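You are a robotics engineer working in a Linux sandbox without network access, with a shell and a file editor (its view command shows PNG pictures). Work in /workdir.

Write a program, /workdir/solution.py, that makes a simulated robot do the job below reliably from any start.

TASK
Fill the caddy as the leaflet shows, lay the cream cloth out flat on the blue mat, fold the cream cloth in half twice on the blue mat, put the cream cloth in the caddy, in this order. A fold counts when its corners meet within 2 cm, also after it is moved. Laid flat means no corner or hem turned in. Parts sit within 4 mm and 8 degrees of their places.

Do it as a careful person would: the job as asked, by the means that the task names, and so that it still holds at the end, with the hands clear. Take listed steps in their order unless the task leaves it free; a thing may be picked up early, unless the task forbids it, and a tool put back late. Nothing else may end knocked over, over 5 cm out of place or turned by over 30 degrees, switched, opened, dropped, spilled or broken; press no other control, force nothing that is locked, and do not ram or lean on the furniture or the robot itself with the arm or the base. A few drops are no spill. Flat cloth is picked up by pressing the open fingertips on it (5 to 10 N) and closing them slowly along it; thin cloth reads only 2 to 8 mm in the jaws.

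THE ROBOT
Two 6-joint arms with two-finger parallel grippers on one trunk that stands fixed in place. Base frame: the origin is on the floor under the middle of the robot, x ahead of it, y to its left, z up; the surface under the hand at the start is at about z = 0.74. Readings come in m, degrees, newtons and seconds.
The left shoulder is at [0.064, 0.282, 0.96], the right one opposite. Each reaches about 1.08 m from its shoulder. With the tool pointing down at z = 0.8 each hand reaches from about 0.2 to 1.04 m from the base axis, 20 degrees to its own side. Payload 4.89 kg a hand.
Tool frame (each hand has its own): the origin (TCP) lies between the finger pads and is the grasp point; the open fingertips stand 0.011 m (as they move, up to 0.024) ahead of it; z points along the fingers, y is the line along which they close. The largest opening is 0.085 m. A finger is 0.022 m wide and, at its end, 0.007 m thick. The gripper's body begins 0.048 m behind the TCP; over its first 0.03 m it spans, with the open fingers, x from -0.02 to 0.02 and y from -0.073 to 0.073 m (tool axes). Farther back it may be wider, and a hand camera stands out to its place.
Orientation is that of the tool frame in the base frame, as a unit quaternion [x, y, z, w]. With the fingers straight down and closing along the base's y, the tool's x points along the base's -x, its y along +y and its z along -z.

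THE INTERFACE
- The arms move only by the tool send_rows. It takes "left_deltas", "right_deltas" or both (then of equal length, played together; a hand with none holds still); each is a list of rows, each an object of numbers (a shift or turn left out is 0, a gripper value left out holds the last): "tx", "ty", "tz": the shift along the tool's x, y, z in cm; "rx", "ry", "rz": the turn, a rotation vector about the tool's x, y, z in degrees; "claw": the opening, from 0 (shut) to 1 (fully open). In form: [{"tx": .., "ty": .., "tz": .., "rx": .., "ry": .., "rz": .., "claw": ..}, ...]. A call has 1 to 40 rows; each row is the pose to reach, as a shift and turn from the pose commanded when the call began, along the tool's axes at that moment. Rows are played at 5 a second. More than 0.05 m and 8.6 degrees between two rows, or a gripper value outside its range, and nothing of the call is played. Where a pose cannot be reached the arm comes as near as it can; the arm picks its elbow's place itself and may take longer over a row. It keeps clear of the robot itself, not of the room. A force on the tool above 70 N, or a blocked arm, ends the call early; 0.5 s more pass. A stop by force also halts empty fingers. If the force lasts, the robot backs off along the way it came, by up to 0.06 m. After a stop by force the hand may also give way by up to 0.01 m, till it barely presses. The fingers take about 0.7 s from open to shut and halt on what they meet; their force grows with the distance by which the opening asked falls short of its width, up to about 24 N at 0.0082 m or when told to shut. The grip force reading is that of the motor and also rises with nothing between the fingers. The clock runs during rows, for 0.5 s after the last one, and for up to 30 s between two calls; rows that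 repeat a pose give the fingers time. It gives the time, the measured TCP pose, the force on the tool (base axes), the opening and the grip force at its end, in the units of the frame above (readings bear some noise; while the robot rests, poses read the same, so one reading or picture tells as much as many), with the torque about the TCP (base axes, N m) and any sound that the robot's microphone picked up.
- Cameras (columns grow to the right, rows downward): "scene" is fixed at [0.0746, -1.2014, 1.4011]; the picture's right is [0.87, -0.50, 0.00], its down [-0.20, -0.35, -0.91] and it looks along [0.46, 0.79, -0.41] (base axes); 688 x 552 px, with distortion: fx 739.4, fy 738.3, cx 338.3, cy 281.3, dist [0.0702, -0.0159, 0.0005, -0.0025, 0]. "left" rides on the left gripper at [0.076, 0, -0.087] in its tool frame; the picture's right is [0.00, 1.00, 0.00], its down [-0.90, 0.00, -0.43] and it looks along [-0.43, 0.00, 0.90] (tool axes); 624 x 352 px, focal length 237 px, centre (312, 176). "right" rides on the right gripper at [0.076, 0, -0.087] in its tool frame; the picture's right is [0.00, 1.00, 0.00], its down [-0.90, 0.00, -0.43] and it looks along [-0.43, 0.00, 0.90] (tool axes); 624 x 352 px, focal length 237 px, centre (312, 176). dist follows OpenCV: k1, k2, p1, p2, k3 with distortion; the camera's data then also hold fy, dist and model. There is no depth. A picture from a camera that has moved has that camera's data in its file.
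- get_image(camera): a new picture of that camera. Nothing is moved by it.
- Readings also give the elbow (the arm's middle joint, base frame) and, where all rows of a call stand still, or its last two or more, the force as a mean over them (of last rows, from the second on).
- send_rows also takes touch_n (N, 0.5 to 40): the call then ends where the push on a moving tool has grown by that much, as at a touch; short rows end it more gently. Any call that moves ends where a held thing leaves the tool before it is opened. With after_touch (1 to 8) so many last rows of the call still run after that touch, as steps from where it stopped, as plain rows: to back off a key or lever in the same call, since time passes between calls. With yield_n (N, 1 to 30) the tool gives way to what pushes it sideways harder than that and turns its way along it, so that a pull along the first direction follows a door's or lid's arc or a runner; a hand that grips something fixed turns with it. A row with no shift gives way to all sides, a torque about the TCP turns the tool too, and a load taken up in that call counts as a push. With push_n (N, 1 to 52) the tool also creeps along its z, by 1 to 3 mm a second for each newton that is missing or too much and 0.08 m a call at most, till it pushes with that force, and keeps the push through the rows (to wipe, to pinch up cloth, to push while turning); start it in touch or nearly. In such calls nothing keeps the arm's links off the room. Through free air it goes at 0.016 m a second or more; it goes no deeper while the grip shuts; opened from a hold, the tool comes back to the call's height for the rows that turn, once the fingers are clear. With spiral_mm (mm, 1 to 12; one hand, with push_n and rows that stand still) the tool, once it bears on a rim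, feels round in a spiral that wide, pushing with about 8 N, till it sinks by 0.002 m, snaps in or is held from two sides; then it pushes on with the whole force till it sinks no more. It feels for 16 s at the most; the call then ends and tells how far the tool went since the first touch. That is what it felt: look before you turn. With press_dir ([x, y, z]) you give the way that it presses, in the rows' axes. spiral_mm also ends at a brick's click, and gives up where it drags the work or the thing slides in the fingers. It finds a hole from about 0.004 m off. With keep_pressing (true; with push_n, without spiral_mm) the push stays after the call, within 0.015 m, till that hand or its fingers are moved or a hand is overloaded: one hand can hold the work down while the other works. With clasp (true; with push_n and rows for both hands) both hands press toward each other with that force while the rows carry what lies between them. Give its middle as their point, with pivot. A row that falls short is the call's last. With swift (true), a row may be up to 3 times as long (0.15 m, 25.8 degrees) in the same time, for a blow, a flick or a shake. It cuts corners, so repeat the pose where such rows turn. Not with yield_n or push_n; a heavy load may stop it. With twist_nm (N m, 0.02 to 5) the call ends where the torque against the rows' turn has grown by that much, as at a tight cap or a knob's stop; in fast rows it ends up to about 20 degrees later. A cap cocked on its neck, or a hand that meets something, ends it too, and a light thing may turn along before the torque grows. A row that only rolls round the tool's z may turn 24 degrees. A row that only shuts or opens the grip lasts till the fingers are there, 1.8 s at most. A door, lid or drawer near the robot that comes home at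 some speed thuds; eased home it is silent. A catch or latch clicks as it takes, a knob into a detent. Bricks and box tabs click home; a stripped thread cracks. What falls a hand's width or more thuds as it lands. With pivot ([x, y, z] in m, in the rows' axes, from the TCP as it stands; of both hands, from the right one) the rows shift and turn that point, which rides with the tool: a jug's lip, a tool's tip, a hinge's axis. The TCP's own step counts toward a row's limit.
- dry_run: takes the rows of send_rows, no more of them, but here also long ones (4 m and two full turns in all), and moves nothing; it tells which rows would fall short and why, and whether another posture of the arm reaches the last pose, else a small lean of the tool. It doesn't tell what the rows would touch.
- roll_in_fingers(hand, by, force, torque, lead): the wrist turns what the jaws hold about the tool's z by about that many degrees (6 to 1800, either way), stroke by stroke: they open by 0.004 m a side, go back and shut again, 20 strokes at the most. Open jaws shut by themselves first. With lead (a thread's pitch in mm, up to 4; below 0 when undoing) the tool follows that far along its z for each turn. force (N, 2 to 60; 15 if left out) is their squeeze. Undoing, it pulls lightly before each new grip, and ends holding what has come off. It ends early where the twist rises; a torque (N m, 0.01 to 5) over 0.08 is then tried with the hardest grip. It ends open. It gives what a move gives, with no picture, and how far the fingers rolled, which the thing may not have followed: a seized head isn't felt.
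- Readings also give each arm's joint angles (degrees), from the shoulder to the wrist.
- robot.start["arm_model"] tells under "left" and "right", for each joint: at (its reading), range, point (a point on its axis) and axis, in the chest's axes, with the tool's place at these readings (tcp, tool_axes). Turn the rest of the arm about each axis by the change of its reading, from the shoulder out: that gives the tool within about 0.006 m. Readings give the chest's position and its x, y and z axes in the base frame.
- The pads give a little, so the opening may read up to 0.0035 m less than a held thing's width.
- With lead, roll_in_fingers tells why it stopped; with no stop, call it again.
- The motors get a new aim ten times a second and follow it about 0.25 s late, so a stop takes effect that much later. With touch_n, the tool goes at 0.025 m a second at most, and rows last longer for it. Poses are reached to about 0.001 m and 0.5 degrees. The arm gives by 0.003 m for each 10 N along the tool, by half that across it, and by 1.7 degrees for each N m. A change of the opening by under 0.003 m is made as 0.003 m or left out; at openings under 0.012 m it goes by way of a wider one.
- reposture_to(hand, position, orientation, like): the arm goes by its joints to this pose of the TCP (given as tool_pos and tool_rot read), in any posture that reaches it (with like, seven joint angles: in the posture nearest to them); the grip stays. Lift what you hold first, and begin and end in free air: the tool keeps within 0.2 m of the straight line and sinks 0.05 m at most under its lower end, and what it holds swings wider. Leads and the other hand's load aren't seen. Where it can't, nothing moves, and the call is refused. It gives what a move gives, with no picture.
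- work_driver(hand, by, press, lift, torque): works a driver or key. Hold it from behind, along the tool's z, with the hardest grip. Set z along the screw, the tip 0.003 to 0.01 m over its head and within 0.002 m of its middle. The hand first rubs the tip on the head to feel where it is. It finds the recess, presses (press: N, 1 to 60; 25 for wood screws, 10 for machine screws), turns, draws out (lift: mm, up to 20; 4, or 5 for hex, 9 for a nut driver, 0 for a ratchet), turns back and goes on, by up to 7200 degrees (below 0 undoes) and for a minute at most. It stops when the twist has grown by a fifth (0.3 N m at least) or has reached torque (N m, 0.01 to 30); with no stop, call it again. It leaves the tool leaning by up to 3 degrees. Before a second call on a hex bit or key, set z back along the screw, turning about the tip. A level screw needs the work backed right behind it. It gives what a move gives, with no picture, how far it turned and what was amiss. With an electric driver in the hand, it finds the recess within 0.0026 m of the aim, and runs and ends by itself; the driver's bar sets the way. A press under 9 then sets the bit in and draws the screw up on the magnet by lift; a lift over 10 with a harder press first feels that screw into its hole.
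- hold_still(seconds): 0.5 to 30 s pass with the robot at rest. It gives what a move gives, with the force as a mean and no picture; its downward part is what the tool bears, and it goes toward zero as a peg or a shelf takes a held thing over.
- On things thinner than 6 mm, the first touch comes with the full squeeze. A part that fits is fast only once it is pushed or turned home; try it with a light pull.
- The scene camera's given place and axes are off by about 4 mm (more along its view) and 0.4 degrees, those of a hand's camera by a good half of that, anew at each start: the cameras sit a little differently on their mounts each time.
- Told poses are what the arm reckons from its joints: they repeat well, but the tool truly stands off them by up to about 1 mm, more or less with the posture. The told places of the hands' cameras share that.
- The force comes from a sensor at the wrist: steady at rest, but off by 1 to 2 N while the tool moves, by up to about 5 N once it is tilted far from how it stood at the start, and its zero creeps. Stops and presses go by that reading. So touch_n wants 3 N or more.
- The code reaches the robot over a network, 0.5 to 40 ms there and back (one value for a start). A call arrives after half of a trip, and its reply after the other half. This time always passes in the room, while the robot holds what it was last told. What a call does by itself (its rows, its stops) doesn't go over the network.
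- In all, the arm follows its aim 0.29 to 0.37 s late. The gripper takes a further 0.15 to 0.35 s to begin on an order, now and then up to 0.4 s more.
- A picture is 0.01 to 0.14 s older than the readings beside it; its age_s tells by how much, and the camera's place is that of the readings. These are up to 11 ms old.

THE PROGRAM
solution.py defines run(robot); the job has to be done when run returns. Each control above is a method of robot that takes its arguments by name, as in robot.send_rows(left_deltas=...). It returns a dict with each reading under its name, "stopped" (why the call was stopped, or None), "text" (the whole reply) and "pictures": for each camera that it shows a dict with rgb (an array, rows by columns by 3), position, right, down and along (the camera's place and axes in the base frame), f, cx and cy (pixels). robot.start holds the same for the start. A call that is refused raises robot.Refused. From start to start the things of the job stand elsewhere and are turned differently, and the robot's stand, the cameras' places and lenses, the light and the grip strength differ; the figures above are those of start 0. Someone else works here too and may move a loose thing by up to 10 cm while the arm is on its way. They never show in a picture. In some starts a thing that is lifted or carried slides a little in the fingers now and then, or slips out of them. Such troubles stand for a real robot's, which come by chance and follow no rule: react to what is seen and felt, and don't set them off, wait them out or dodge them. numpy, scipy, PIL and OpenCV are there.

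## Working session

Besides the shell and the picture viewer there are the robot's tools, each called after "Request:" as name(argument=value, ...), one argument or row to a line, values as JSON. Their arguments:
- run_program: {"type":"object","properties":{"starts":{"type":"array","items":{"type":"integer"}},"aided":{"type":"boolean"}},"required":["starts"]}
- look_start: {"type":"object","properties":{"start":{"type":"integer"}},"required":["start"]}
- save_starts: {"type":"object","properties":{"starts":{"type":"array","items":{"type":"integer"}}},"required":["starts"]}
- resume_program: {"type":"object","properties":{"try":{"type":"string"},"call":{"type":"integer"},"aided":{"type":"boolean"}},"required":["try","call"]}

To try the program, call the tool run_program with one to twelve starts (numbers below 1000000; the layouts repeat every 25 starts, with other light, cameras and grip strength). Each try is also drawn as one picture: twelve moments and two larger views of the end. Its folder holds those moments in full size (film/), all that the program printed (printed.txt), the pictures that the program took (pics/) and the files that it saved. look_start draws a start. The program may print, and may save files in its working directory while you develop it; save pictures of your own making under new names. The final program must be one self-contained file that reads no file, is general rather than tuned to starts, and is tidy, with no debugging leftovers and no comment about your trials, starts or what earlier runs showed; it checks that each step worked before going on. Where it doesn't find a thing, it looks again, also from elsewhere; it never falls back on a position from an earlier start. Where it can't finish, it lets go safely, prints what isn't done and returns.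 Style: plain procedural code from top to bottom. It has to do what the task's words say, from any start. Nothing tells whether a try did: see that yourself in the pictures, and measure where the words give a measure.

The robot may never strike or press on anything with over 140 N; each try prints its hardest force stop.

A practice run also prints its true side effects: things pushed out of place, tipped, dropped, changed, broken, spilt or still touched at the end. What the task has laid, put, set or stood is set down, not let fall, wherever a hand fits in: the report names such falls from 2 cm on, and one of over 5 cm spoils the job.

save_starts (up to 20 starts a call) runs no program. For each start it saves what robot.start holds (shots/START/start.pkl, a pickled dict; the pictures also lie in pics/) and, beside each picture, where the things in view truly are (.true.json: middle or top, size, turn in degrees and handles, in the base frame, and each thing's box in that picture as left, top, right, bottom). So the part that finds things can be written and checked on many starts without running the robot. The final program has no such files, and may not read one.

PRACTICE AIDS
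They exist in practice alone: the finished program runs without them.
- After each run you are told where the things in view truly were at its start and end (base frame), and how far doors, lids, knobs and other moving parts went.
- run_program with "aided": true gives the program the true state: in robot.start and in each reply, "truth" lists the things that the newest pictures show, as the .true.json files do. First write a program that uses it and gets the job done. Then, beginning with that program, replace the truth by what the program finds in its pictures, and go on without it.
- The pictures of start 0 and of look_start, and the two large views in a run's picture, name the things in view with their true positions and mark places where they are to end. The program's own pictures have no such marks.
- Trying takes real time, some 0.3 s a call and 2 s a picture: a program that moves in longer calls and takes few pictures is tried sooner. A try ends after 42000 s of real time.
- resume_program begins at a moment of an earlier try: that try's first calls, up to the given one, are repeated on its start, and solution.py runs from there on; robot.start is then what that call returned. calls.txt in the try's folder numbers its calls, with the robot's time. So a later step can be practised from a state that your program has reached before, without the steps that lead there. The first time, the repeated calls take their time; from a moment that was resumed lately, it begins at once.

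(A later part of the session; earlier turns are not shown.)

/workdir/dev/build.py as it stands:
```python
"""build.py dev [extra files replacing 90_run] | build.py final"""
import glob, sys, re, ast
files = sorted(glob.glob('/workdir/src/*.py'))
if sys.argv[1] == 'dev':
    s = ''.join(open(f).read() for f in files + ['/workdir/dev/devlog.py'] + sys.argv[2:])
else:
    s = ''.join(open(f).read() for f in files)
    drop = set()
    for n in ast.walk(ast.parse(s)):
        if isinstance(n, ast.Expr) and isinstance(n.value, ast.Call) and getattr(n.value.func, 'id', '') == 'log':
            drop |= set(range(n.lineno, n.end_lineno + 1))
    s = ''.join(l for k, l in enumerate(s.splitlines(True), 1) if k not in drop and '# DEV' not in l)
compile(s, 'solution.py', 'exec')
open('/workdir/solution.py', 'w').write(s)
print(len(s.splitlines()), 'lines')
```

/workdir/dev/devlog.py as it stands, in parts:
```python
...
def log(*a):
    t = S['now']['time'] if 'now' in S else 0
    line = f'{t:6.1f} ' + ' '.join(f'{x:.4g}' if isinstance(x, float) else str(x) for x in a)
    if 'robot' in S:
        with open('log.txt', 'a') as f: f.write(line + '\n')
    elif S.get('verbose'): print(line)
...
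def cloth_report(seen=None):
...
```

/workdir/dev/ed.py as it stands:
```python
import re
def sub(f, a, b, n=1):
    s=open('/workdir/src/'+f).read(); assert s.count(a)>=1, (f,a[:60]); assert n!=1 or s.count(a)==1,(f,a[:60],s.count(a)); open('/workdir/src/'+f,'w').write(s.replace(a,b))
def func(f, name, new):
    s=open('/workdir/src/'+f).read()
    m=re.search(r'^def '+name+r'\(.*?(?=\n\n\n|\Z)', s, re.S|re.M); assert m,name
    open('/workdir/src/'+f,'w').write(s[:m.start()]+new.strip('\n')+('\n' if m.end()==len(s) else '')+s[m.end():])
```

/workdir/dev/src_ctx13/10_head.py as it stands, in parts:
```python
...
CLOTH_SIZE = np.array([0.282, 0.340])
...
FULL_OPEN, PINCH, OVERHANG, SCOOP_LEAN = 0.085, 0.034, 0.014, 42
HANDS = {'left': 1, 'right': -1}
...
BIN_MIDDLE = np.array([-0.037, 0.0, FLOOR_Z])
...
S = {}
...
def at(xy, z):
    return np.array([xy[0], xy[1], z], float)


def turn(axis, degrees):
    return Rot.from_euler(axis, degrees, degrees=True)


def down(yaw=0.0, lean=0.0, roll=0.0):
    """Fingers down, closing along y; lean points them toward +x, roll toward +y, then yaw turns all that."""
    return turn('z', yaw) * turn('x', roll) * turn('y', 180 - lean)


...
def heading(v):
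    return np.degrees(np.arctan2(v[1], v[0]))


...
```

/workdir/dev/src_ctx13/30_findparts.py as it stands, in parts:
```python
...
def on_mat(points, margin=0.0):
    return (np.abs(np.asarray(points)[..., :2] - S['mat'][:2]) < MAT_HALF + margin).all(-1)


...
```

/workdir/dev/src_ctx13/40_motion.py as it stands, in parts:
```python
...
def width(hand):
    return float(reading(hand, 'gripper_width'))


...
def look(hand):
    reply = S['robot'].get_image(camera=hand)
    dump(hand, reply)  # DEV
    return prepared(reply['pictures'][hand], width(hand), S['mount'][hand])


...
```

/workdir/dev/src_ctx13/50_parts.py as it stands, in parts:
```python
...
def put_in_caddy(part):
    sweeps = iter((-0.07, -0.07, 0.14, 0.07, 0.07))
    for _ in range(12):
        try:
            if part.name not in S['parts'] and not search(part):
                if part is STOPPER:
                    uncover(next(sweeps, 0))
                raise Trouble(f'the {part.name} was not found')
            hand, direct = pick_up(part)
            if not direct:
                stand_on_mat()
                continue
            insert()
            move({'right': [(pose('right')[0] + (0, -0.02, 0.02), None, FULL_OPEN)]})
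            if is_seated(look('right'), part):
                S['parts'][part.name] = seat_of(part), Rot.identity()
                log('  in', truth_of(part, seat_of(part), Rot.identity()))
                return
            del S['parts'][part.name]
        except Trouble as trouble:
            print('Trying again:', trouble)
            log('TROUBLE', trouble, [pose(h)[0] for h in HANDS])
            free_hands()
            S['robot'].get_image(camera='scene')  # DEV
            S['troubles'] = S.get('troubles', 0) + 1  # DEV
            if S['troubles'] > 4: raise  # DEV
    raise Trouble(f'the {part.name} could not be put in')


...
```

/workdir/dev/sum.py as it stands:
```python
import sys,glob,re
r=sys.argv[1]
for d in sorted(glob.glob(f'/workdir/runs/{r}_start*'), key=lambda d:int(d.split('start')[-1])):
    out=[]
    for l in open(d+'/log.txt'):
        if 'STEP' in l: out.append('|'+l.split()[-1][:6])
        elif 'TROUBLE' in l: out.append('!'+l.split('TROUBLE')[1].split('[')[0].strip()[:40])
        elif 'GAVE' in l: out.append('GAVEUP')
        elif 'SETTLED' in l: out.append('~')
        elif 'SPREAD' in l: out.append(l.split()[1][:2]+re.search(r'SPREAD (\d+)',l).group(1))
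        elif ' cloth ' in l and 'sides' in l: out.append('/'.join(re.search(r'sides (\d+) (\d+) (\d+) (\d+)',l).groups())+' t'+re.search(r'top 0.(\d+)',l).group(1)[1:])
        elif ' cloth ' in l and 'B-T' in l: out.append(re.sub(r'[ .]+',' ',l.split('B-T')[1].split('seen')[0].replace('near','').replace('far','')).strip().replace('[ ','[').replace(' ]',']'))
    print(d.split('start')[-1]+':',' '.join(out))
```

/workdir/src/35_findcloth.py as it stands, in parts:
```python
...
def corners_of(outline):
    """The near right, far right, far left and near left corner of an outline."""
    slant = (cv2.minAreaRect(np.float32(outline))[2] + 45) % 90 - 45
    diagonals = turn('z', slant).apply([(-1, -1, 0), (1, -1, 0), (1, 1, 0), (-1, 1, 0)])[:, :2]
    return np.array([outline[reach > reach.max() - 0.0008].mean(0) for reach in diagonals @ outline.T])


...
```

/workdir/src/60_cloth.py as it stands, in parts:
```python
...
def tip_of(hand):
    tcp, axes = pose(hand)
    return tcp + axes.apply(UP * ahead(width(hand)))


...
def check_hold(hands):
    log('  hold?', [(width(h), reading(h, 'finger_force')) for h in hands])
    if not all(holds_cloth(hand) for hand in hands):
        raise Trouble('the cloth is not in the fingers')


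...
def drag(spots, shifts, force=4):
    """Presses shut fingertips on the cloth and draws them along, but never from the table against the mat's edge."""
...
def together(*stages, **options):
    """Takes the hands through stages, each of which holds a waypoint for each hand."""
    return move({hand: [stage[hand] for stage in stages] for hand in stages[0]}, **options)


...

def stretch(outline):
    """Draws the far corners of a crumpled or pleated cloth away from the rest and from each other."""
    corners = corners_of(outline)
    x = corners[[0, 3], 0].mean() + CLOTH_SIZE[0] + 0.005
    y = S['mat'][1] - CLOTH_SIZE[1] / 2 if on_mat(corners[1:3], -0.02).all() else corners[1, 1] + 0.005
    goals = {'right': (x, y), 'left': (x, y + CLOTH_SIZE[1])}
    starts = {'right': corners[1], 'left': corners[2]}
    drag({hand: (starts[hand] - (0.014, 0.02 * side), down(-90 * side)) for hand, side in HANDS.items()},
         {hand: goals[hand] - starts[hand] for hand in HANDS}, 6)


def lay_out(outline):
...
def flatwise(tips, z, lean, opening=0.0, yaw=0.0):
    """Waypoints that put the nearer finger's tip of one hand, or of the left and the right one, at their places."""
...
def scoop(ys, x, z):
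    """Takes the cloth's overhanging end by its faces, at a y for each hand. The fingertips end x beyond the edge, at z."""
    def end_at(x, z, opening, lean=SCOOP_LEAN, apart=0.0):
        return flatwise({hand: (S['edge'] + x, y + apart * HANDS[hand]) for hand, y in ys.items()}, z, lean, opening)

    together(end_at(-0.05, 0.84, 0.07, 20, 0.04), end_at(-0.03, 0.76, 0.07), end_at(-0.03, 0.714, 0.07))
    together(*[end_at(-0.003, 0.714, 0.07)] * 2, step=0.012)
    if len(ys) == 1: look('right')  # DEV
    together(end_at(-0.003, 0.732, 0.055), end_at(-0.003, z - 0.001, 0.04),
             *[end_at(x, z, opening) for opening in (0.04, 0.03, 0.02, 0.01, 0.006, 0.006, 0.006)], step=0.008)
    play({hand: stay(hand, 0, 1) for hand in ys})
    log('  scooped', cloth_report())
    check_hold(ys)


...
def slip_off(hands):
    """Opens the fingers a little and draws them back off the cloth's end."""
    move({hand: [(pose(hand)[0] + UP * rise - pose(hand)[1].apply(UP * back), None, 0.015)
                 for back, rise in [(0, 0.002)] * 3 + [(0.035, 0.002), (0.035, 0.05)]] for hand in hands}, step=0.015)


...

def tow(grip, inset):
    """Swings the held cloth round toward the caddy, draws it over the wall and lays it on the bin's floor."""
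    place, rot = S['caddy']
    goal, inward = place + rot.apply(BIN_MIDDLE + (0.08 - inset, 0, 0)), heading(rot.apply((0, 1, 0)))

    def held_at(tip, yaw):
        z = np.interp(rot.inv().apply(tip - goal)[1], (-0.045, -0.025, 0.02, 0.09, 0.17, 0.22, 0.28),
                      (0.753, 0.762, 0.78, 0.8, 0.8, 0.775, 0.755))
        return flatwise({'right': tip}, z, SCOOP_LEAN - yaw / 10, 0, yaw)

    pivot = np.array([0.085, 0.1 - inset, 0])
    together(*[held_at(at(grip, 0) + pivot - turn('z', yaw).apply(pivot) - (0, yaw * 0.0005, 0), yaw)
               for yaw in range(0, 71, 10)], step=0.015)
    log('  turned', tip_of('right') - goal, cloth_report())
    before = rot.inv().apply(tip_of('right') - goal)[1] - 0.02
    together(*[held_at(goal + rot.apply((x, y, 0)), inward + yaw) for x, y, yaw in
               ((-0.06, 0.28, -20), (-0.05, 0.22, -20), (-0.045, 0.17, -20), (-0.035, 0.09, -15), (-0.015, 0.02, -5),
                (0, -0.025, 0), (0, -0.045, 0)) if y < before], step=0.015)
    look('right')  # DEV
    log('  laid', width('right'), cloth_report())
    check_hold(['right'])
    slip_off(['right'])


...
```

View /workdir/view/a.png

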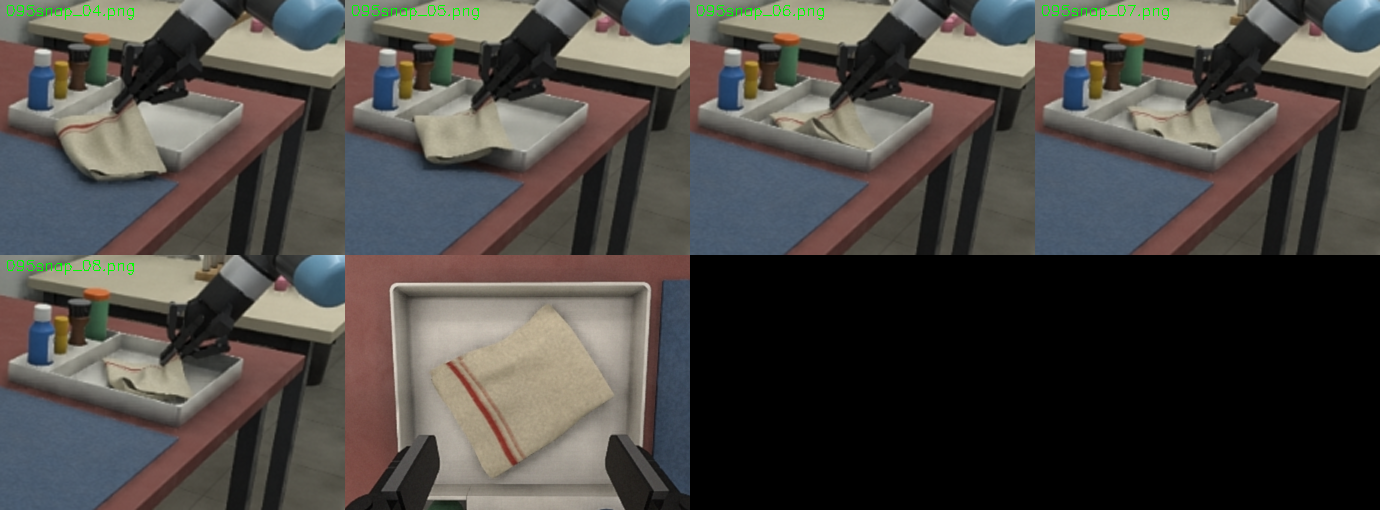

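```bash
cd /workdir && cp -r src dev/src_ctx14 && python3 - <<'E'
exec(open('/workdir/dev/ed.py').read())
func('60_cloth','tow','''def tow(grip, inset):
    """Draws the held cloth, corners first so that neither side catches, over the caddy's wall and onto the bin's floor."""
    place, rot = S['caddy']
    middle, pivot = place + rot.apply(BIN_MIDDLE), np.array([0.085, 0.1 - inset, 0])
    together(*[flatwise({'right': at(grip, 0) + pivot - turn('z', yaw).apply(pivot) - (0, yaw * 0.0005, 0)},
                        0.755, SCOOP_LEAN - yaw / 10, 0, yaw) for yaw in range(0, 41, 10)], step=0.015)
    log('  turned', tip_of('right') - middle, cloth_report())
    before = rot.inv().apply(tip_of('right') - middle)[1] - 0.02
    way = ((-0.005, 0.28, 0.755, 38, 40), (0, 0.22, 0.775, 38, 40), (0.005, 0.17, 0.795, 38, 40),
           (0.01, 0.09, 0.795, 38, 40), (0.01, 0.04, 0.785, 36, 38), (0.01, -0.01, 0.772, 35, 33),
           (0.005, -0.045, 0.76, 35, 26), (0.001, -0.068, 0.753, 35, 22))
    together(*[flatwise({'right': middle + rot.apply((x, y, 0))}, z, lean, 0, yaw + heading(rot.apply((1, 0, 0))))
               for x, y, z, lean, yaw in way if y < before], step=0.015)
    log('  laid', width('right'), cloth_report())
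    check_hold(['right'])
    slip_off(['right'])
''')
func('60_cloth','stretch','''def stretch(outline):
    """Draws the far corners of a crumpled or pleated cloth away from the rest and from each other."""
    corners = corners_of(outline)
    x = corners[[0, 3], 0].mean() + CLOTH_SIZE[0] + 0.005
    y = S['mat'][1] - CLOTH_SIZE[1] / 2 if on_mat(corners[2], -0.01) else corners[1, 1] + 0.005
    goals = {'right': (x, y), 'left': (x, y + CLOTH_SIZE[1])}
    starts = {'right': corners[1], 'left': corners[2]}
    near_caddy = min(y, corners[1, 1]) < S['mat'][1] - 0.1
    drag({hand: (starts[hand] - (0.014, 0.02 * side), down(-90 if near_caddy else -90 * side)) for hand, side in HANDS.items()},
         {hand: goals[hand] - starts[hand] for hand in HANDS}, 6)
''')
sub('60_cloth',"    if len(ys) == 1: look('right')  # DEV\n","")
sub('60_cloth',"            look('right')  # DEV\n","")
sub('50_parts',"            S['robot'].get_image(camera='scene')  # DEV\n","")
E
grep -n DEV src/*.py | cut -c1-120; python3 dev/build.py dev
```

```text
src/40_motion.py:103:    dump(hand, reply)  # DEV
src/50_parts.py:204:    if found is None: log('  NOT SEEN in hand')  # DEV
src/50_parts.py:384:            S['robot'].get_image(camera='scene')  # DEV
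src/50_parts.py:385:            S['troubles'] = S.get('troubles', 0) + 1  # DEV
src/50_parts.py:386:            if S['troubles'] > 4: raise  # DEV
src/60_cloth.py:228:    if len(ys) == 1: look('right')  # DEV
src/60_cloth.py:303:            look('right')  # DEV
src/60_cloth.py:330:    look('right')  # DEV
src/60_cloth.py:370:            S['steps'] = S.get('steps', 0) + 1  # DEV
src/60_cloth.py:371:            if S['steps'] > 9: return  # DEV
src/90_run.py:13:        import traceback; log('GAVE UP', traceback.format_exc())  # DEV
1631 linesTraceback (most recent call last):
  File "<stdin>", line 2, in <module>
  File "<string>", line 5, in func
FileNotFoundError: [Errno 2] No such file or directory: '/workdir/src/60_cloth'
```

Request:
run_program(
  starts=[200,201,202,203,204,206,208,209,211,212,217,218],
  aided=true,
)

```text
start 200: the program ran to its end; ended at 472 s after 247 calls; force stops 0; side effects: none; picture: runs/096_start200/film.png
truly, at the start (base frame, m): blue starch bottle middle [0.763, 0.145, 0.803], turned -95.0 degrees; yellow stain stick middle [0.696, 0.334, 0.787], turned -57.0 degrees; round clothes brush middle [0.938, 0.296, 0.793], turned -40.0 degrees; green lint roll middle [0.872, 0.211, 0.79], turned 38.0 degrees; orange stopper middle [0.758, 0.224, 0.752], turned -1.0 degrees; cream cloth middle [0.574, 0.237, 0.74], its own corners [[0.449, 0.427, 0.741], [0.446, 0.09, 0.697], [0.691, 0.053, 0.745], [0.725, 0.392, 0.741]], 99% lying open; blue mat top [0.675, -0.105, 0.744], turned -90.0 degrees; caddy top [0.623, -0.475, 0.744], turned -90.0 degrees; caddy middle [0.66, -0.475, 0.772], turned -90.0 degrees
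truly, at the end (base frame, m): blue starch bottle middle [0.769, -0.381, 0.808], turned -46.0 degrees; yellow stain stick middle [0.768, -0.44, 0.791], turned -13.0 degrees; round clothes brush middle [0.768, -0.502, 0.798], turned -74.0 degrees; green lint roll middle [0.771, -0.566, 0.795], turned 90.0 degrees; orange stopper middle [0.771, -0.566, 0.843], turned 57.0 degrees; cream cloth middle [0.632, -0.465, 0.749], its own corners [[0.699, -0.55, 0.746], [0.696, -0.542, 0.748], [0.699, -0.546, 0.746], [0.692, -0.549, 0.746]], 27% lying open; blue mat top [0.675, -0.105, 0.744], turned -90.0 degrees; caddy top [0.623, -0.475, 0.744], turned -90.0 degrees; caddy middle [0.66, -0.475, 0.772], turned -90.0 degrees
Trying again: stopped in row 8 (left hand): the held thing left the tool; the commanded pose is now the measured one
Done.

start 201: the program ran to its end; ended at 482 s after 248 calls; force stops 0; side effects: none; picture: runs/096_start201/film.png
truly, at the start (base frame, m): blue starch bottle middle [0.764, 0.367, 0.803], turned 92.0 degrees; yellow stain stick middle [0.902, 0.242, 0.786], turned 147.0 degrees; round clothes brush middle [0.96, 0.225, 0.793], turned -110.0 degrees; green lint roll middle [0.907, 0.462, 0.79], turned 139.0 degrees; orange stopper middle [0.849, 0.361, 0.752], turned -87.0 degrees; cream cloth middle [0.571, 0.369, 0.739], its own corners [[0.441, 0.545, 0.711], [0.441, 0.204, 0.714], [0.708, 0.199, 0.746], [0.704, 0.54, 0.741]], 99% lying open; blue mat top [0.675, -0.005, 0.744], turned -90.0 degrees; caddy top [0.623, -0.375, 0.744], turned -90.0 degrees
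truly, at the end (base frame, m): blue starch bottle middle [0.767, -0.28, 0.808], turned 135.0 degrees; yellow stain stick middle [0.768, -0.34, 0.791], turned -168.0 degrees; round clothes brush middle [0.768, -0.402, 0.798], turned -64.0 degrees; green lint roll middle [0.771, -0.466, 0.795], turned -173.0 degrees; orange stopper middle [0.771, -0.466, 0.843], turned -42.0 degrees; cream cloth middle [0.63, -0.363, 0.749], its own corners [[0.691, -0.453, 0.747], [0.692, -0.445, 0.748], [0.696, -0.442, 0.746], [0.687, -0.448, 0.746]], 27% lying open; blue mat top [0.675, -0.005, 0.744], turned -90.0 degrees; caddy top [0.623, -0.375, 0.744], turned -90.0 degrees; caddy middle [0.66, -0.375, 0.772], turned -90.0 degrees
Trying again: the stopper is not in the fingers
Done.

start 202: the program ran to its end; ended at 490 s after 256 calls; force stops 0; side effects: none; picture: runs/096_start202/film.png
truly, at the start (base frame, m): blue starch bottle middle [0.777, 0.313, 0.803], turned -34.0 degrees; yellow stain stick middle [0.881, 0.375, 0.786], turned 103.0 degrees; round clothes brush middle [0.865, 0.235, 0.793], turned -140.0 degrees; green lint roll middle [1.036, 0.256, 0.79], turned 7.0 degrees; orange stopper middle [0.704, 0.453, 0.752], turned 163.0 degrees; cream cloth middle [0.638, 0.274, 0.752], its own corners [[0.55, 0.393, 0.743], [0.557, 0.166, 0.741], [0.689, 0.156, 0.741], [0.715, 0.388, 0.741]], 41% lying open; blue mat top [0.725, -0.055, 0.744], turned -90.0 degrees; caddy top [0.673, -0.425, 0.744], turned -90.0 degrees
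truly, at the end (base frame, m): blue starch bottle middle [0.818, -0.331, 0.808], turned 10.0 degrees; yellow stain stick middle [0.818, -0.39, 0.791], turned 148.0 degrees; round clothes brush middle [0.817, -0.452, 0.798], turned -95.0 degrees; green lint roll middle [0.821, -0.516, 0.795], turned 54.0 degrees; orange stopper middle [0.821, -0.516, 0.843], turned -153.0 degrees; cream cloth middle [0.679, -0.419, 0.749], its own corners [[0.744, -0.503, 0.747], [0.742, -0.493, 0.749], [0.747, -0.499, 0.747], [0.738, -0.506, 0.746]], 27% lying open; blue mat top [0.725, -0.055, 0.744], turned -90.0 degrees; caddy top [0.673, -0.425, 0.744], turned -90.0 degrees; caddy middle [0.71, -0.425, 0.772], turned -90.0 degrees
Done.

start 203: the program ran to its end; ended at 526 s after 275 calls; force stops 0; side effects: none; picture: runs/096_start203/film.png
truly, at the start (base frame, m): blue starch bottle middle [0.954, 0.144, 0.803], turned -94.0 degrees; yellow stain stick middle [0.859, 0.247, 0.786], turned 133.0 degrees; round clothes brush middle [0.648, 0.442, 0.793], turned -176.0 degrees; green lint roll middle [0.838, 0.319, 0.79], turned -29.0 degrees; orange stopper middle [0.938, 0.276, 0.752], turned 30.0 degrees; cream cloth middle [0.638, 0.274, 0.752], its own corners [[0.55, 0.393, 0.743], [0.557, 0.166, 0.741], [0.689, 0.156, 0.741], [0.715, 0.388, 0.741]], 41% lying open; blue mat top [0.725, -0.055, 0.744], turned -90.0 degrees; caddy top [0.673, -0.425, 0.744], turned -90.0 degrees; caddy middle [0.71, -0.425, 0.772], turned -90.0 degrees
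truly, at the end (base frame, m): blue starch bottle middle [0.819, -0.331, 0.808], turned -50.0 degrees; yellow stain stick middle [0.818, -0.391, 0.791], turned 178.0 degrees; round clothes brush middle [0.817, -0.452, 0.798], turned -132.0 degrees; green lint roll middle [0.821, -0.516, 0.795], turned 18.0 degrees; orange stopper middle [0.82, -0.517, 0.843], turned 76.0 degrees; cream cloth middle [0.679, -0.415, 0.751], its own corners [[0.74, -0.504, 0.747], [0.739, -0.493, 0.749], [0.748, -0.496, 0.747], [0.738, -0.503, 0.746]], 26% lying open; blue mat top [0.725, -0.055, 0.744], turned -90.0 degrees; caddy top [0.673, -0.425, 0.744], turned -90.0 degrees; caddy middle [0.71, -0.425, 0.772], turned -90.0 degrees
Trying again: there is no room for the hands at the cloth
Trying again: there is no room for the hands at the cloth
Trying again: there is no room for the hands at the cloth
Trying again: there is no room for the hands at the cloth
Done.

start 204: the program ran to its end; ended at 527 s after 266 calls; force stops 0; side effects: none; picture: runs/096_start204/film.png
truly, at the start (base frame, m): blue starch bottle middle [0.716, 0.271, 0.803], turned 68.0 degrees; yellow stain stick middle [0.926, 0.381, 0.786], turned 6.0 degrees; round clothes brush middle [0.797, 0.227, 0.793], turned 91.0 degrees; green lint roll middle [0.858, 0.298, 0.79], turned -24.0 degrees; orange stopper middle [0.736, 0.377, 0.752], turned -155.0 degrees; cream cloth middle [0.567, 0.287, 0.739], its own corners [[0.445, 0.455, 0.701], [0.443, 0.12, 0.715], [0.709, 0.124, 0.745], [0.696, 0.457, 0.741]], 94% lying open; blue mat top [0.675, -0.055, 0.744], turned -90.0 degrees; caddy top [0.623, -0.425, 0.744], turned -90.0 degrees
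truly, at the end (base frame, m): blue starch bottle middle [0.768, -0.331, 0.808], turned 112.0 degrees; yellow stain stick middle [0.768, -0.39, 0.791], turned -167.0 degrees; round clothes brush middle [0.768, -0.452, 0.798], turned 136.0 degrees; green lint roll middle [0.771, -0.516, 0.795], turned 18.0 degrees; orange stopper middle [0.772, -0.516, 0.843], turned -136.0 degrees; cream cloth middle [0.631, -0.42, 0.749], its own corners [[0.692, -0.507, 0.746], [0.69, -0.502, 0.749], [0.699, -0.499, 0.746], [0.693, -0.501, 0.747]], 27% lying open; blue mat top [0.675, -0.055, 0.744], turned -90.0 degrees; caddy top [0.623, -0.425, 0.744], turned -90.0 degrees; caddy middle [0.66, -0.425, 0.772], turned -90.0 degrees
Trying again: stopped in row 12 (left hand): the held thing left the tool; the commanded pose is now the measured one
Done.

start 206: the program ran to its end; ended at 638 s after 342 calls; force stops 0; side effects: none; picture: runs/096_start206/film.png
truly, at the start (base frame, m): blue starch bottle middle [1.03, 0.228, 0.803], turned 91.0 degrees; yellow stain stick middle [0.815, 0.379, 0.786], turned 153.0 degrees; round clothes brush middle [0.958, 0.242, 0.793], turned 84.0 degrees; green lint roll middle [0.954, 0.357, 0.79], turned 74.0 degrees; orange stopper middle [0.817, 0.234, 0.752], turned -113.0 degrees; cream cloth middle [0.666, 0.322, 0.739], its own corners [[0.543, 0.481, 0.688], [0.544, 0.143, 0.73], [0.819, 0.182, 0.742], [0.781, 0.501, 0.741]], 93% lying open; blue mat top [0.775, -0.055, 0.744], turned -90.0 degrees; caddy top [0.723, -0.425, 0.744], turned -90.0 degrees
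truly, at the end (base frame, m): blue starch bottle middle [0.868, -0.332, 0.808], turned 152.0 degrees; yellow stain stick middle [0.869, -0.39, 0.791], turned -161.0 degrees; round clothes brush middle [0.869, -0.452, 0.798], turned 176.0 degrees; green lint roll middle [0.871, -0.516, 0.795], turned 126.0 degrees; orange stopper middle [0.871, -0.516, 0.843], turned -68.0 degrees; cream cloth middle [0.734, -0.411, 0.75], its own corners [[0.792, -0.501, 0.747], [0.789, -0.496, 0.748], [0.801, -0.493, 0.746], [0.787, -0.501, 0.746]], 26% lying open; blue mat top [0.775, -0.055, 0.744], turned -90.0 degrees; caddy top [0.723, -0.425, 0.744], turned -90.0 degrees; caddy middle [0.76, -0.425, 0.772], turned -90.0 degrees
Trying again: stopped in row 15 (left hand): the held thing left the tool; the commanded pose is now the measured one
Trying again: stopped in row 10 (left hand): the held thing left the tool; the commanded pose is now the measured one
Trying again: the clothes brush does not go in
Trying again: the cloth lay on the stopper
Trying again: the left hand fell short of its goal
Done.

start 208: the program ran to its end; ended at 464 s after 242 calls; force stops 0; side effects: none; picture: runs/096_start208/film.png
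truly, at the start (base frame, m): blue starch bottle middle [0.69, 0.08, 0.803], turned 168.0 degrees; yellow stain stick middle [0.706, 0.294, 0.786], turned 30.0 degrees; round clothes brush middle [0.642, 0.35, 0.794], turned -88.0 degrees; green lint roll middle [0.854, 0.265, 0.79], turned 151.0 degrees; orange stopper middle [0.759, 0.211, 0.752], turned -45.0 degrees; cream cloth middle [0.52, 0.176, 0.739], its own corners [[0.393, 0.337, 0.694], [0.394, -0.002, 0.732], [0.672, 0.019, 0.745], [0.637, 0.354, 0.74]], 98% lying open; blue mat top [0.625, -0.155, 0.744], turned -90.0 degrees; caddy top [0.573, -0.525, 0.744], turned -90.0 degrees; leaflet middle [0.953, -0.189, 0.873], turned -94.0 degrees
truly, at the end (base frame, m): blue starch bottle middle [0.718, -0.431, 0.808], turned -147.0 degrees; yellow stain stick middle [0.719, -0.49, 0.791], turned 74.0 degrees; round clothes brush middle [0.718, -0.552, 0.798], turned -45.0 degrees; green lint roll middle [0.721, -0.616, 0.795], turned -163.0 degrees; orange stopper middle [0.721, -0.616, 0.843], turned -1.0 degrees; cream cloth middle [0.581, -0.519, 0.749], its own corners [[0.645, -0.606, 0.747], [0.642, -0.599, 0.749], [0.65, -0.599, 0.746], [0.645, -0.6, 0.747]], 26% lying open; blue mat top [0.625, -0.155, 0.744], turned -90.0 degrees; caddy top [0.573, -0.525, 0.744], turned -90.0 degrees; caddy middle [0.61, -0.525, 0.772], turned -90.0 degrees
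Trying again: stopped in row 20 (left hand): the held thing left the tool; the commanded pose is now the measured one
Done.

start 209: the program ran to its end; ended at 465 s after 244 calls; force stops 0; side effects: none; picture: runs/096_start209/film.png
truly, at the start (base frame, m): blue starch bottle middle [0.924, 0.105, 0.803], turned -161.0 degrees; yellow stain stick middle [0.784, 0.079, 0.786], turned 73.0 degrees; round clothes brush middle [0.828, 0.219, 0.793], turned -81.0 degrees; green lint roll middle [0.817, 0.144, 0.79], turned 40.0 degrees; orange stopper middle [0.915, 0.241, 0.752], turned -5.0 degrees; cream cloth middle [0.639, 0.214, 0.74], its own corners [[0.511, 0.404, 0.741], [0.489, 0.065, 0.719], [0.758, 0.03, 0.745], [0.791, 0.369, 0.741]], 100% lying open; blue mat top [0.725, -0.155, 0.744], turned -90.0 degrees; caddy top [0.673, -0.525, 0.744], turned -90.0 degrees; caddy middle [0.71, -0.525, 0.772], turned -90.0 degrees
truly, at the end (base frame, m): blue starch bottle middle [0.818, -0.432, 0.808], turned -116.0 degrees; yellow stain stick middle [0.818, -0.491, 0.791], turned 117.0 degrees; round clothes brush middle [0.818, -0.552, 0.798], turned -36.0 degrees; green lint roll middle [0.821, -0.616, 0.795], turned 90.0 degrees; orange stopper middle [0.821, -0.617, 0.843], turned 41.0 degrees; cream cloth middle [0.679, -0.516, 0.748], its own corners [[0.735, -0.611, 0.746], [0.735, -0.602, 0.748], [0.743, -0.593, 0.746], [0.742, -0.596, 0.748]], 27% lying open; blue mat top [0.725, -0.155, 0.744], turned -90.0 degrees; caddy top [0.673, -0.525, 0.744], turned -90.0 degrees; caddy middle [0.71, -0.525, 0.772], turned -90.0 degrees
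Done.

start 211: the program ran to its end; ended at 461 s after 242 calls; force stops 0; side effects: none; picture: runs/096_start211/film.png
truly, at the start (base frame, m): blue starch bottle middle [0.768, 0.124, 0.803], turned 41.0 degrees; yellow stain stick middle [0.832, 0.078, 0.786], turned 136.0 degrees; round clothes brush middle [0.819, 0.288, 0.793], turned -156.0 degrees; green lint roll middle [0.745, 0.288, 0.79], turned -86.0 degrees; orange stopper middle [0.68, 0.193, 0.752], turned -84.0 degrees; cream cloth middle [0.526, 0.208, 0.74], its own corners [[0.397, 0.397, 0.737], [0.397, 0.06, 0.699], [0.646, 0.027, 0.745], [0.677, 0.364, 0.741]], 100% lying open; blue mat top [0.625, -0.155, 0.744], turned -90.0 degrees; caddy top [0.573, -0.525, 0.744], turned -90.0 degrees; leaflet middle [0.983, -0.261, 0.873], turned -85.0 degrees; caddy middle [0.61, -0.525, 0.772], turned -90.0 degrees
truly, at the end (base frame, m): blue starch bottle middle [0.718, -0.432, 0.808], turned 86.0 degrees; yellow stain stick middle [0.719, -0.491, 0.791], turned -179.0 degrees; round clothes brush middle [0.719, -0.552, 0.798], turned -111.0 degrees; green lint roll middle [0.722, -0.616, 0.795], turned -42.0 degrees; orange stopper middle [0.722, -0.616, 0.843], turned -43.0 degrees; cream cloth middle [0.581, -0.52, 0.749], its own corners [[0.64, -0.612, 0.746], [0.64, -0.604, 0.748], [0.649, -0.597, 0.746], [0.637, -0.604, 0.746]], 26% lying open; blue mat top [0.625, -0.155, 0.744], turned -90.0 degrees; caddy top [0.574, -0.526, 0.744], turned -90.0 degrees; caddy middle [0.611, -0.526, 0.772], turned -90.0 degrees
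Done.

start 212: the program ran to its end; ended at 560 s after 323 calls; force stops 0; side effects: none; picture: runs/096_start212/film.png
truly, at the start (base frame, m): blue starch bottle middle [0.741, 0.278, 0.803], turned -4.0 degrees; yellow stain stick middle [0.724, 0.197, 0.786], turned -21.0 degrees; round clothes brush middle [0.916, 0.401, 0.793], turned -78.0 degrees; green lint roll middle [0.827, 0.376, 0.79], turned -71.0 degrees; cream cloth middle [0.569, 0.336, 0.741], its own corners [[0.445, 0.515, 0.716], [0.442, 0.177, 0.707], [0.702, 0.164, 0.741], [0.695, 0.502, 0.741]], 94% lying open; blue mat top [0.675, -0.055, 0.744], turned -90.0 degrees; caddy top [0.623, -0.425, 0.744], turned -90.0 degrees
truly, at the end (base frame, m): blue starch bottle middle [0.769, -0.332, 0.808], turned 41.0 degrees; yellow stain stick middle [0.769, -0.39, 0.791], turned 24.0 degrees; round clothes brush middle [0.768, -0.452, 0.798], turned -33.0 degrees; green lint roll middle [0.772, -0.516, 0.795], turned -20.0 degrees; orange stopper middle [0.771, -0.516, 0.843], turned 26.0 degrees; cream cloth middle [0.631, -0.415, 0.748], its own corners [[0.687, -0.51, 0.746], [0.689, -0.496, 0.748], [0.697, -0.489, 0.746], [0.693, -0.499, 0.746]], 27% lying open; blue mat top [0.675, -0.055, 0.744], turned -90.0 degrees; caddy top [0.623, -0.425, 0.744], turned -90.0 degrees; caddy middle [0.66, -0.425, 0.772], turned -90.0 degrees; leaflet middle [1.009, -0.211, 0.873], turned -101.0 degrees
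Trying again: the stopper was not found
Trying again: the stopper was not found
Done.

start 217: the program ran to its end; ended at 468 s after 241 calls; force stops 0; side effects: none; picture: runs/096_start217/film.png
truly, at the start (base frame, m): blue starch bottle middle [0.802, 0.309, 0.803], turned -172.0 degrees; yellow stain stick middle [0.894, 0.201, 0.786], turned -50.0 degrees; round clothes brush middle [0.726, 0.41, 0.793], turned 76.0 degrees; green lint roll middle [0.984, 0.277, 0.79], turned -79.0 degrees; orange stopper middle [0.809, 0.492, 0.752], turned 43.0 degrees; cream cloth middle [0.567, 0.41, 0.739], its own corners [[0.444, 0.597, 0.721], [0.445, 0.26, 0.693], [0.688, 0.229, 0.745], [0.715, 0.568, 0.741]], 96% lying open; blue mat top [0.675, 0.045, 0.744], turned -90.0 degrees; caddy top [0.623, -0.325, 0.744], turned -90.0 degrees; caddy middle [0.66, -0.325, 0.772], turned -90.0 degrees
truly, at the end (base frame, m): blue starch bottle middle [0.768, -0.231, 0.808], turned -127.0 degrees; yellow stain stick middle [0.768, -0.29, 0.791], turned -5.0 degrees; round clothes brush middle [0.768, -0.352, 0.798], turned 120.0 degrees; green lint roll middle [0.771, -0.416, 0.795], turned -34.0 degrees; orange stopper middle [0.772, -0.416, 0.843], turned 88.0 degrees; cream cloth middle [0.631, -0.314, 0.749], its own corners [[0.688, -0.409, 0.746], [0.687, -0.402, 0.748], [0.696, -0.395, 0.746], [0.688, -0.394, 0.747]], 26% lying open; blue mat top [0.675, 0.045, 0.744], turned -90.0 degrees; caddy top [0.623, -0.325, 0.744], turned -90.0 degrees; caddy middle [0.66, -0.325, 0.772], turned -90.0 degrees
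Done.

start 218: the program ran to its end; ended at 458 s after 239 calls; force stops 0; side effects: none; picture: runs/096_start218/film.png
truly, at the start (base frame, m): blue starch bottle middle [0.941, 0.137, 0.803], turned 56.0 degrees; yellow stain stick middle [0.891, 0.354, 0.786], turned -137.0 degrees; round clothes brush middle [0.9, 0.267, 0.793], turned 124.0 degrees; green lint roll middle [0.96, 0.353, 0.79], turned 3.0 degrees; orange stopper middle [0.848, 0.174, 0.752], turned -172.0 degrees; cream cloth middle [0.668, 0.247, 0.739], its own corners [[0.544, 0.43, 0.715], [0.547, 0.09, 0.698], [0.795, 0.07, 0.745], [0.809, 0.411, 0.741]], 96% lying open; blue mat top [0.775, -0.105, 0.744], turned -90.0 degrees; caddy top [0.723, -0.475, 0.744], turned -90.0 degrees; caddy middle [0.76, -0.475, 0.772], turned -90.0 degrees
truly, at the end (base frame, m): blue starch bottle middle [0.868, -0.382, 0.808], turned 100.0 degrees; yellow stain stick middle [0.868, -0.44, 0.791], turned -93.0 degrees; round clothes brush middle [0.868, -0.502, 0.798], turned 170.0 degrees; green lint roll middle [0.871, -0.566, 0.795], turned 50.0 degrees; orange stopper middle [0.871, -0.566, 0.843], turned -128.0 degrees; cream cloth middle [0.73, -0.465, 0.75], its own corners [[0.797, -0.551, 0.746], [0.794, -0.544, 0.748], [0.799, -0.545, 0.746], [0.786, -0.552, 0.746]], 25% lying open; blue mat top [0.775, -0.105, 0.744], turned -90.0 degrees; caddy top [0.723, -0.475, 0.744], turned -90.0 degrees; caddy middle [0.76, -0.475, 0.772], turned -90.0 degrees
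Done.
```

```bash
cd /workdir && cat dev/ed.py && python3 - <<'E'
exec(open('/workdir/dev/ed.py').read())
func('60_cloth.py','tow','''def tow(grip, inset):
    """Draws the held cloth, corners first so that neither side catches, over the caddy's wall and onto the bin's floor."""
    place, rot = S['caddy']
    middle, pivot = place + rot.apply(BIN_MIDDLE), np.array([0.085, 0.1 - inset, 0])
    together(*[flatwise({'right': at(grip, 0) + pivot - turn('z', yaw).apply(pivot) - (0, yaw * 0.0005, 0)},
                        0.755, SCOOP_LEAN - yaw / 10, 0, yaw) for yaw in range(0, 41, 10)], step=0.015)
    log('  turned', tip_of('right') - middle, cloth_report())
    before = rot.inv().apply(tip_of('right') - middle)[1] - 0.02
    way = ((-0.005, 0.28, 0.755, 38, 40), (0, 0.22, 0.775, 38, 40), (0.005, 0.17, 0.795, 38, 40),
           (0.01, 0.09, 0.795, 38, 40), (0.01, 0.04, 0.785, 36, 38), (0.01, -0.01, 0.772, 35, 33),
           (0.005, -0.045, 0.76, 35, 26), (0.001, -0.068, 0.753, 35, 22))
    together(*[flatwise({'right': middle + rot.apply((x, y, 0))}, z, lean, 0, yaw + heading(rot.apply((1, 0, 0))))
               for x, y, z, lean, yaw in way if y < before], step=0.015)
    log('  laid', width('right'), cloth_report())
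    check_hold(['right'])
    slip_off(['right'])
''')
func('60_cloth.py','stretch','''def stretch(outline):
    """Draws the far corners of a crumpled or pleated cloth away from the rest and from each other."""
    corners = corners_of(outline)
    x = corners[[0, 3], 0].mean() + CLOTH_SIZE[0] + 0.005
    y = S['mat'][1] - CLOTH_SIZE[1] / 2 if on_mat(corners[2], -0.01) else corners[1, 1] + 0.005
    goals = {'right': (x, y), 'left': (x, y + CLOTH_SIZE[1])}
    starts = {'right': corners[1], 'left': corners[2]}
    near_caddy = min(y, corners[1, 1]) < S['mat'][1] - 0.1
    drag({hand: (starts[hand] - (0.014, 0.02 * side), down(-90 if near_caddy else -90 * side)) for hand, side in HANDS.items()},
         {hand: goals[hand] - starts[hand] for hand in HANDS}, 6)
''')
sub('60_cloth.py',"    if len(ys) == 1: look('right')  # DEV\n","")
sub('60_cloth.py',"            look('right')  # DEV\n","")
sub('50_parts.py',"            S['robot'].get_image(camera='scene')  # DEV\n","")
E
grep -c DEV src/*.py; python3 dev/sum.py 096; W=130 bash dev/g.sh 096 'SPREAD' 209 212 217 211 200 | grep -v -E "pushed|turned"
```

```text
import re
def sub(f, a, b, n=1):
    s=open('/workdir/src/'+f).read(); assert s.count(a)>=1, (f,a[:60]); assert n!=1 or s.count(a)==1,(f,a[:60],s.count(a)); open('/workdir/src/'+f,'w').write(s.replace(a,b))
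def func(f, name, new):
    s=open('/workdir/src/'+f).read()
    m=re.search(r'^def '+name+r'\(.*?(?=\n\n\n|\Z)', s, re.S|re.M); assert m,name
    open('/workdir/src/'+f,'w').write(s[:m.start()]+new.strip('\n')+('\n' if m.end()==len(s) else '')+s[m.end():])
src/10_head.py:0
src/20_vision.py:0
src/30_findparts.py:0
src/35_findcloth.py:0
src/40_motion.py:1
src/50_parts.py:3
src/60_cloth.py:2
src/90_run.py:1
200: !stopped in row 8 (left hand): the held t 253/341/278/340 t45 |lay_fl 239/334/239/341 t74 280/339/279/341 t49 |first_ [-5 -3 -7] [-8 0] |second en84 pl28 cl13 |stow pu10 ov11 sc9 tu9 la9 EN9
201: !the stopper is not in the fingers 269/341/265/341 t47 |lay_fl 237/336/239/342 t71 278/338/280/341 t48 |first_ [-4 0 -12] [-8 0] |second en82 pl30 cl15 |stow pu10 ov9 sc11 tu13 la13 EN12
202: |lay_fl 273/332/279/327 t51 230/334/235/336 t71 276/336/277/339 t52 |lay_fl 279/339/280/338 t49 |first_ [-4 -4 -11] [-5 2] |second en81 pl29 cl18 |stow pu17 ov18 sc11 tu10 la10 EN14
203: |lay_fl 216/335/280/310 t59 184/333/240/339 t77 274/338/276/332 t54 |lay_fl !there is no room for the hands at the cl 274/338/276/332 t54 |lay_fl !there is no room for the hands at the cl 274/338/276/332 t54 |lay_fl !there is no room for the hands at the cl 274/338/276/332 t54 |lay_fl !there is no room for the hands at the cl 274/338/276/332 t54 |first_ [-3 -4 -10] [-2 3] |second en82 pl28 cl12 |stow pu9 ov10 pu9 ov9 sc9 tu10 la10 EN12
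204: !stopped in row 12 (left hand): the held  268/333/254/335 t46 |lay_fl 238/333/238/338 t75 280/335/280/340 t49 |first_ [-7 -3 -9] [-8 0] |second en81 pl28 cl10 |stow pu9 ov9 pu9 ov9 sc14 tu15 la15 EN11
206: !stopped in row 15 (left hand): the held  !stopped in row 10 (left hand): the held  !the clothes brush does not go in !the cloth lay on the stopper 224/335/226/340 t46 |lay_fl 240/333/239/341 t75 281/337/280/342 t48 |first_ !the left hand fell short of its goal [-5 -3 -7] [-7 2] |second ~ en83 pl28 cl14 |stow pu12 ov13 pu12 ov13 sc13 tu14 la14 EN16
208: !stopped in row 20 (left hand): the held  279/340/249/341 t45 |lay_fl 239/335/239/341 t74 280/338/280/341 t49 |first_ [-6 -3 -9] [-9 1] |second en79 pl30 cl14 |stow pu8 ov9 pu9 ov9 sc8 tu8 la9 EN9
209: 273/341/282/340 t46 |lay_fl 234/335/239/342 t73 280/335/280/340 t52 |first_ [-4 -4 -13] [-9 1] |second en82 pl28 cl16 |stow pu15 ov14 pu15 ov15 sc19 tu23 la23 EN20
211: 254/338/282/340 t46 |lay_fl 239/334/241/341 t75 280/339/279/340 t49 |first_ [-4 -4 -12] [-8 1] |second en82 pl29 cl15 |stow pu12 ov11 pu12 ov12 ~ sc18 tu17 la18 EN17
212: !the stopper was not found !the stopper was not found 252/239/205/320 t72 |lay_fl 281/339/281/337 t46 241/333/239/340 t75 279/337/280/340 t49 |first_ [-8 -3 -7] [-8 1] |second en82 pl29 cl18 |stow pu12 ov13 pu15 ov13 sc19 tu22 la20 EN23
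217: 250/340/273/338 t46 |lay_fl 229/335/240/342 t74 281/336/280/341 t51 |first_ [-5 -2 -8] [-8 6] |second en86 pl30 cl14 |stow pu12 ov12 pu13 ov13 sc17 tu17 la17 EN16
218: 253/341/267/340 t45 |lay_fl 239/333/241/342 t75 280/337/280/341 t51 |first_ [-6 -3 -8] [-10 2] |second en82 pl29 cl15 |stow pu13 ov13 pu13 ov13 sc13 tu12 la12 EN15
== 200
 412.8 end [-0.1769 0.024 ] at [-153,23,35] [[25,-2,34],[-24,1,-34],[-23,9,-33],[24,-7,34]] top 814 SPREAD 84
 415.0 placed at [-167,26,11] [[10,1,9],[-10,-3,-10],[-9,6,-9],[10,-4,9]] top 767 SPREAD 28
 421.9 cloth 0.0246 at [-174,26,3] [[6,1,3],[-4,-3,-2],[-5,6,-1],[1,-4,0]] top 763 SPREAD 13
 441.0 overhang 0.021 at [-232,32,-6] [[6,1,4],[-2,-2,-2],[-4,5,-1],[-1,-3,1]] top 764 SPREAD 11
 453.5 scooped at [-225,33,20] [[3,0,-1],[-1,-2,-1],[-2,5,1],[-1,-4,1]] top 765 SPREAD 9
 464.4 laid 0.0032 at [24,-426,28] [[-1,2,-1],[2,-1,-1],[-5,-1,2],[4,0,2]] top 774 SPREAD 9
 470.6 END at [21,-442,3] [[0,5,1],[3,1,-1],[-4,-2,-1],[3,-3,-1]] top 77 SPREAD 9
== 209
 389.7 end [-0.1736 0.034 ] at [-151,25,34] [[22,-7,33],[-23,8,-33],[-20,12,-32],[21,-12,33]] top 813 SPREAD 82
 392.0 placed at [-163,36,10] [[9,2,10],[-11,-2,-9],[-8,1,-8],[9,-3,9]] top 776 SPREAD 28
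 398.9 cloth 0.02318 at [-173,37,5] [[0,5,9],[-1,-4,-4],[-1,0,-3],[0,-1,-1]] top 777 SPREAD 16
 418.0 overhang 0.017 at [-229,41,-2] [[-2,4,7],[3,-5,-2],[3,-1,0],[-5,0,-3]] top 776 SPREAD 14
 433.1 overhang 0.023 at [-233,41,-5] [[-2,4,8],[4,-5,-2],[3,-1,0],[-4,1,-5]] top 775 SPREAD 15
 445.6 scooped at [-228,44,23] [[-2,5,4],[5,-6,-6],[4,-2,-5],[-7,3,7]] top 775 SPREAD 19
 456.5 laid 0.0037 at [17,-429,31] [[-6,-2,4],[5,4,-9],[2,3,-5],[-3,-7,9]] top 784 SPREAD 23
 463.1 END at [14,-446,3] [[-4,-1,1],[4,8,-1],[3,5,1],[-4,-10,-1]] top 764 SPREAD 20
== 211
 385.1 end [-0.1682 0.029 ] at [-149,25,35] [[20,-5,33],[-19,3,-34],[-21,12,-33],[19,-9,34]] top 815 SPREAD 82
 387.2 placed at [-159,31,11] [[10,1,10],[-9,-4,-10],[-11,6,-9],[9,-4,10]] top 779 SPREAD 29
 393.9 cloth 0.02357 at [-169,32,5] [[2,3,9],[1,-5,-4],[-4,5,-3],[0,-4,-1]] top 779 SPREAD 15
 413.0 overhang 0.012 at [-226,34,-1] [[1,2,6],[4,-5,-2],[-1,5,-2],[-3,-2,-1]] top 777 SPREAD 11
 428.3 overhang 0.021 at [-236,35,-9] [[-2,2,7],[4,-5,0],[0,5,-3],[-4,-2,-3]] top 778 SPREAD 12
 442.4 scooped at [-229,38,25] [[-1,2,3],[5,-5,-8],[1,4,-2],[-5,-1,6]] top 778 SPREAD 18
 453.4 laid 0.0033 at [19,-432,34] [[-3,0,3],[6,4,-9],[-3,1,-2],[0,-4,6]] top 784 SPREAD 18
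 459.5 END at [16,-450,3] [[-2,0,1],[7,7,-1],[-5,0,-1],[-2,-8,-1]] top 78 SPREAD 17
== 212
 486.0 end [-0.172 -0.015] at [-152,-20,35] [[22,-4,32],[-21,5,-34],[-21,10,-33],[20,-9,35]] top 816 SPREAD 82
 488.2 placed at [-164,-13,12] [[10,3,10],[-9,-3,-11],[-9,3,-10],[8,-3,11]] top 775 SPREAD 29
 495.0 cloth 0.02366 at [-173,-12,5] [[1,5,11],[0,-4,-4],[-2,1,-3],[0,-2,-2]] top 776 SPREAD 18
 513.8 overhang 0.015 at [-228,-8,-1] [[0,4,6],[4,-5,-2],[1,0,-1],[-6,0,-2]] top 773 SPREAD 13
 528.7 overhang 0.021 at [-235,-8,-7] [[-1,4,7],[5,-5,-1],[2,0,-1],[-6,1,-4]] top 774 SPREAD 13
 540.9 scooped at [-229,-6,22] [[-1,4,2],[5,-5,-7],[2,0,-2],[-6,2,7]] top 773 SPREAD 19
 551.4 laid 0.004 at [18,-428,31] [[-6,-1,3],[5,4,-9],[1,1,-3],[-2,-5,8]] top 783 SPREAD 20
 557.9 END at [15,-444,3] [[-3,3,1],[5,10,-1],[1,-1,-1],[-4,-12,-1]] top 764 SPREAD 23
== 217
 395.4 end [-0.1788 -0.114 ] at [-153,-119,35] [[25,-6,33],[-26,5,-34],[-22,12,-33],[24,-10,34]] top 816 SPREAD 86
 397.6 placed at [-169,-112,12] [[9,1,11],[-11,-3,-11],[-8,6,-10],[8,-4,12]] top 777 SPREAD 30
 404.4 cloth 0.02312 at [-179,-111,6] [[1,3,7],[-1,-4,-5],[0,4,-4],[-1,-3,1]] top 777 SPREAD 14
 423.7 overhang 0.017 at [-229,-109,0] [[-1,2,7],[2,-4,-3],[3,3,-2],[-4,-2,-2]] top 775 SPREAD 12
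 438.8 overhang 0.021 at [-234,-109,-3] [[-2,2,8],[3,-4,-3],[3,3,-2],[-4,-2,-2]] top 775 SPREAD 13
 451.4 scooped at [-229,-106,23] [[-2,2,3],[4,-5,-6],[4,3,-5],[-6,1,6]] top 774 SPREAD 17
 460.4 laid 0.0032 at [18,-429,32] [[-4,-1,4],[6,3,-6],[-3,3,-6],[-1,-5,7]] top 783 SPREAD 17
 466.5 END at [14,-446,3] [[-3,-2,1],[6,5,-1],[-2,6,0],[-2,-9,-1]] top 773 SPREAD 16
```

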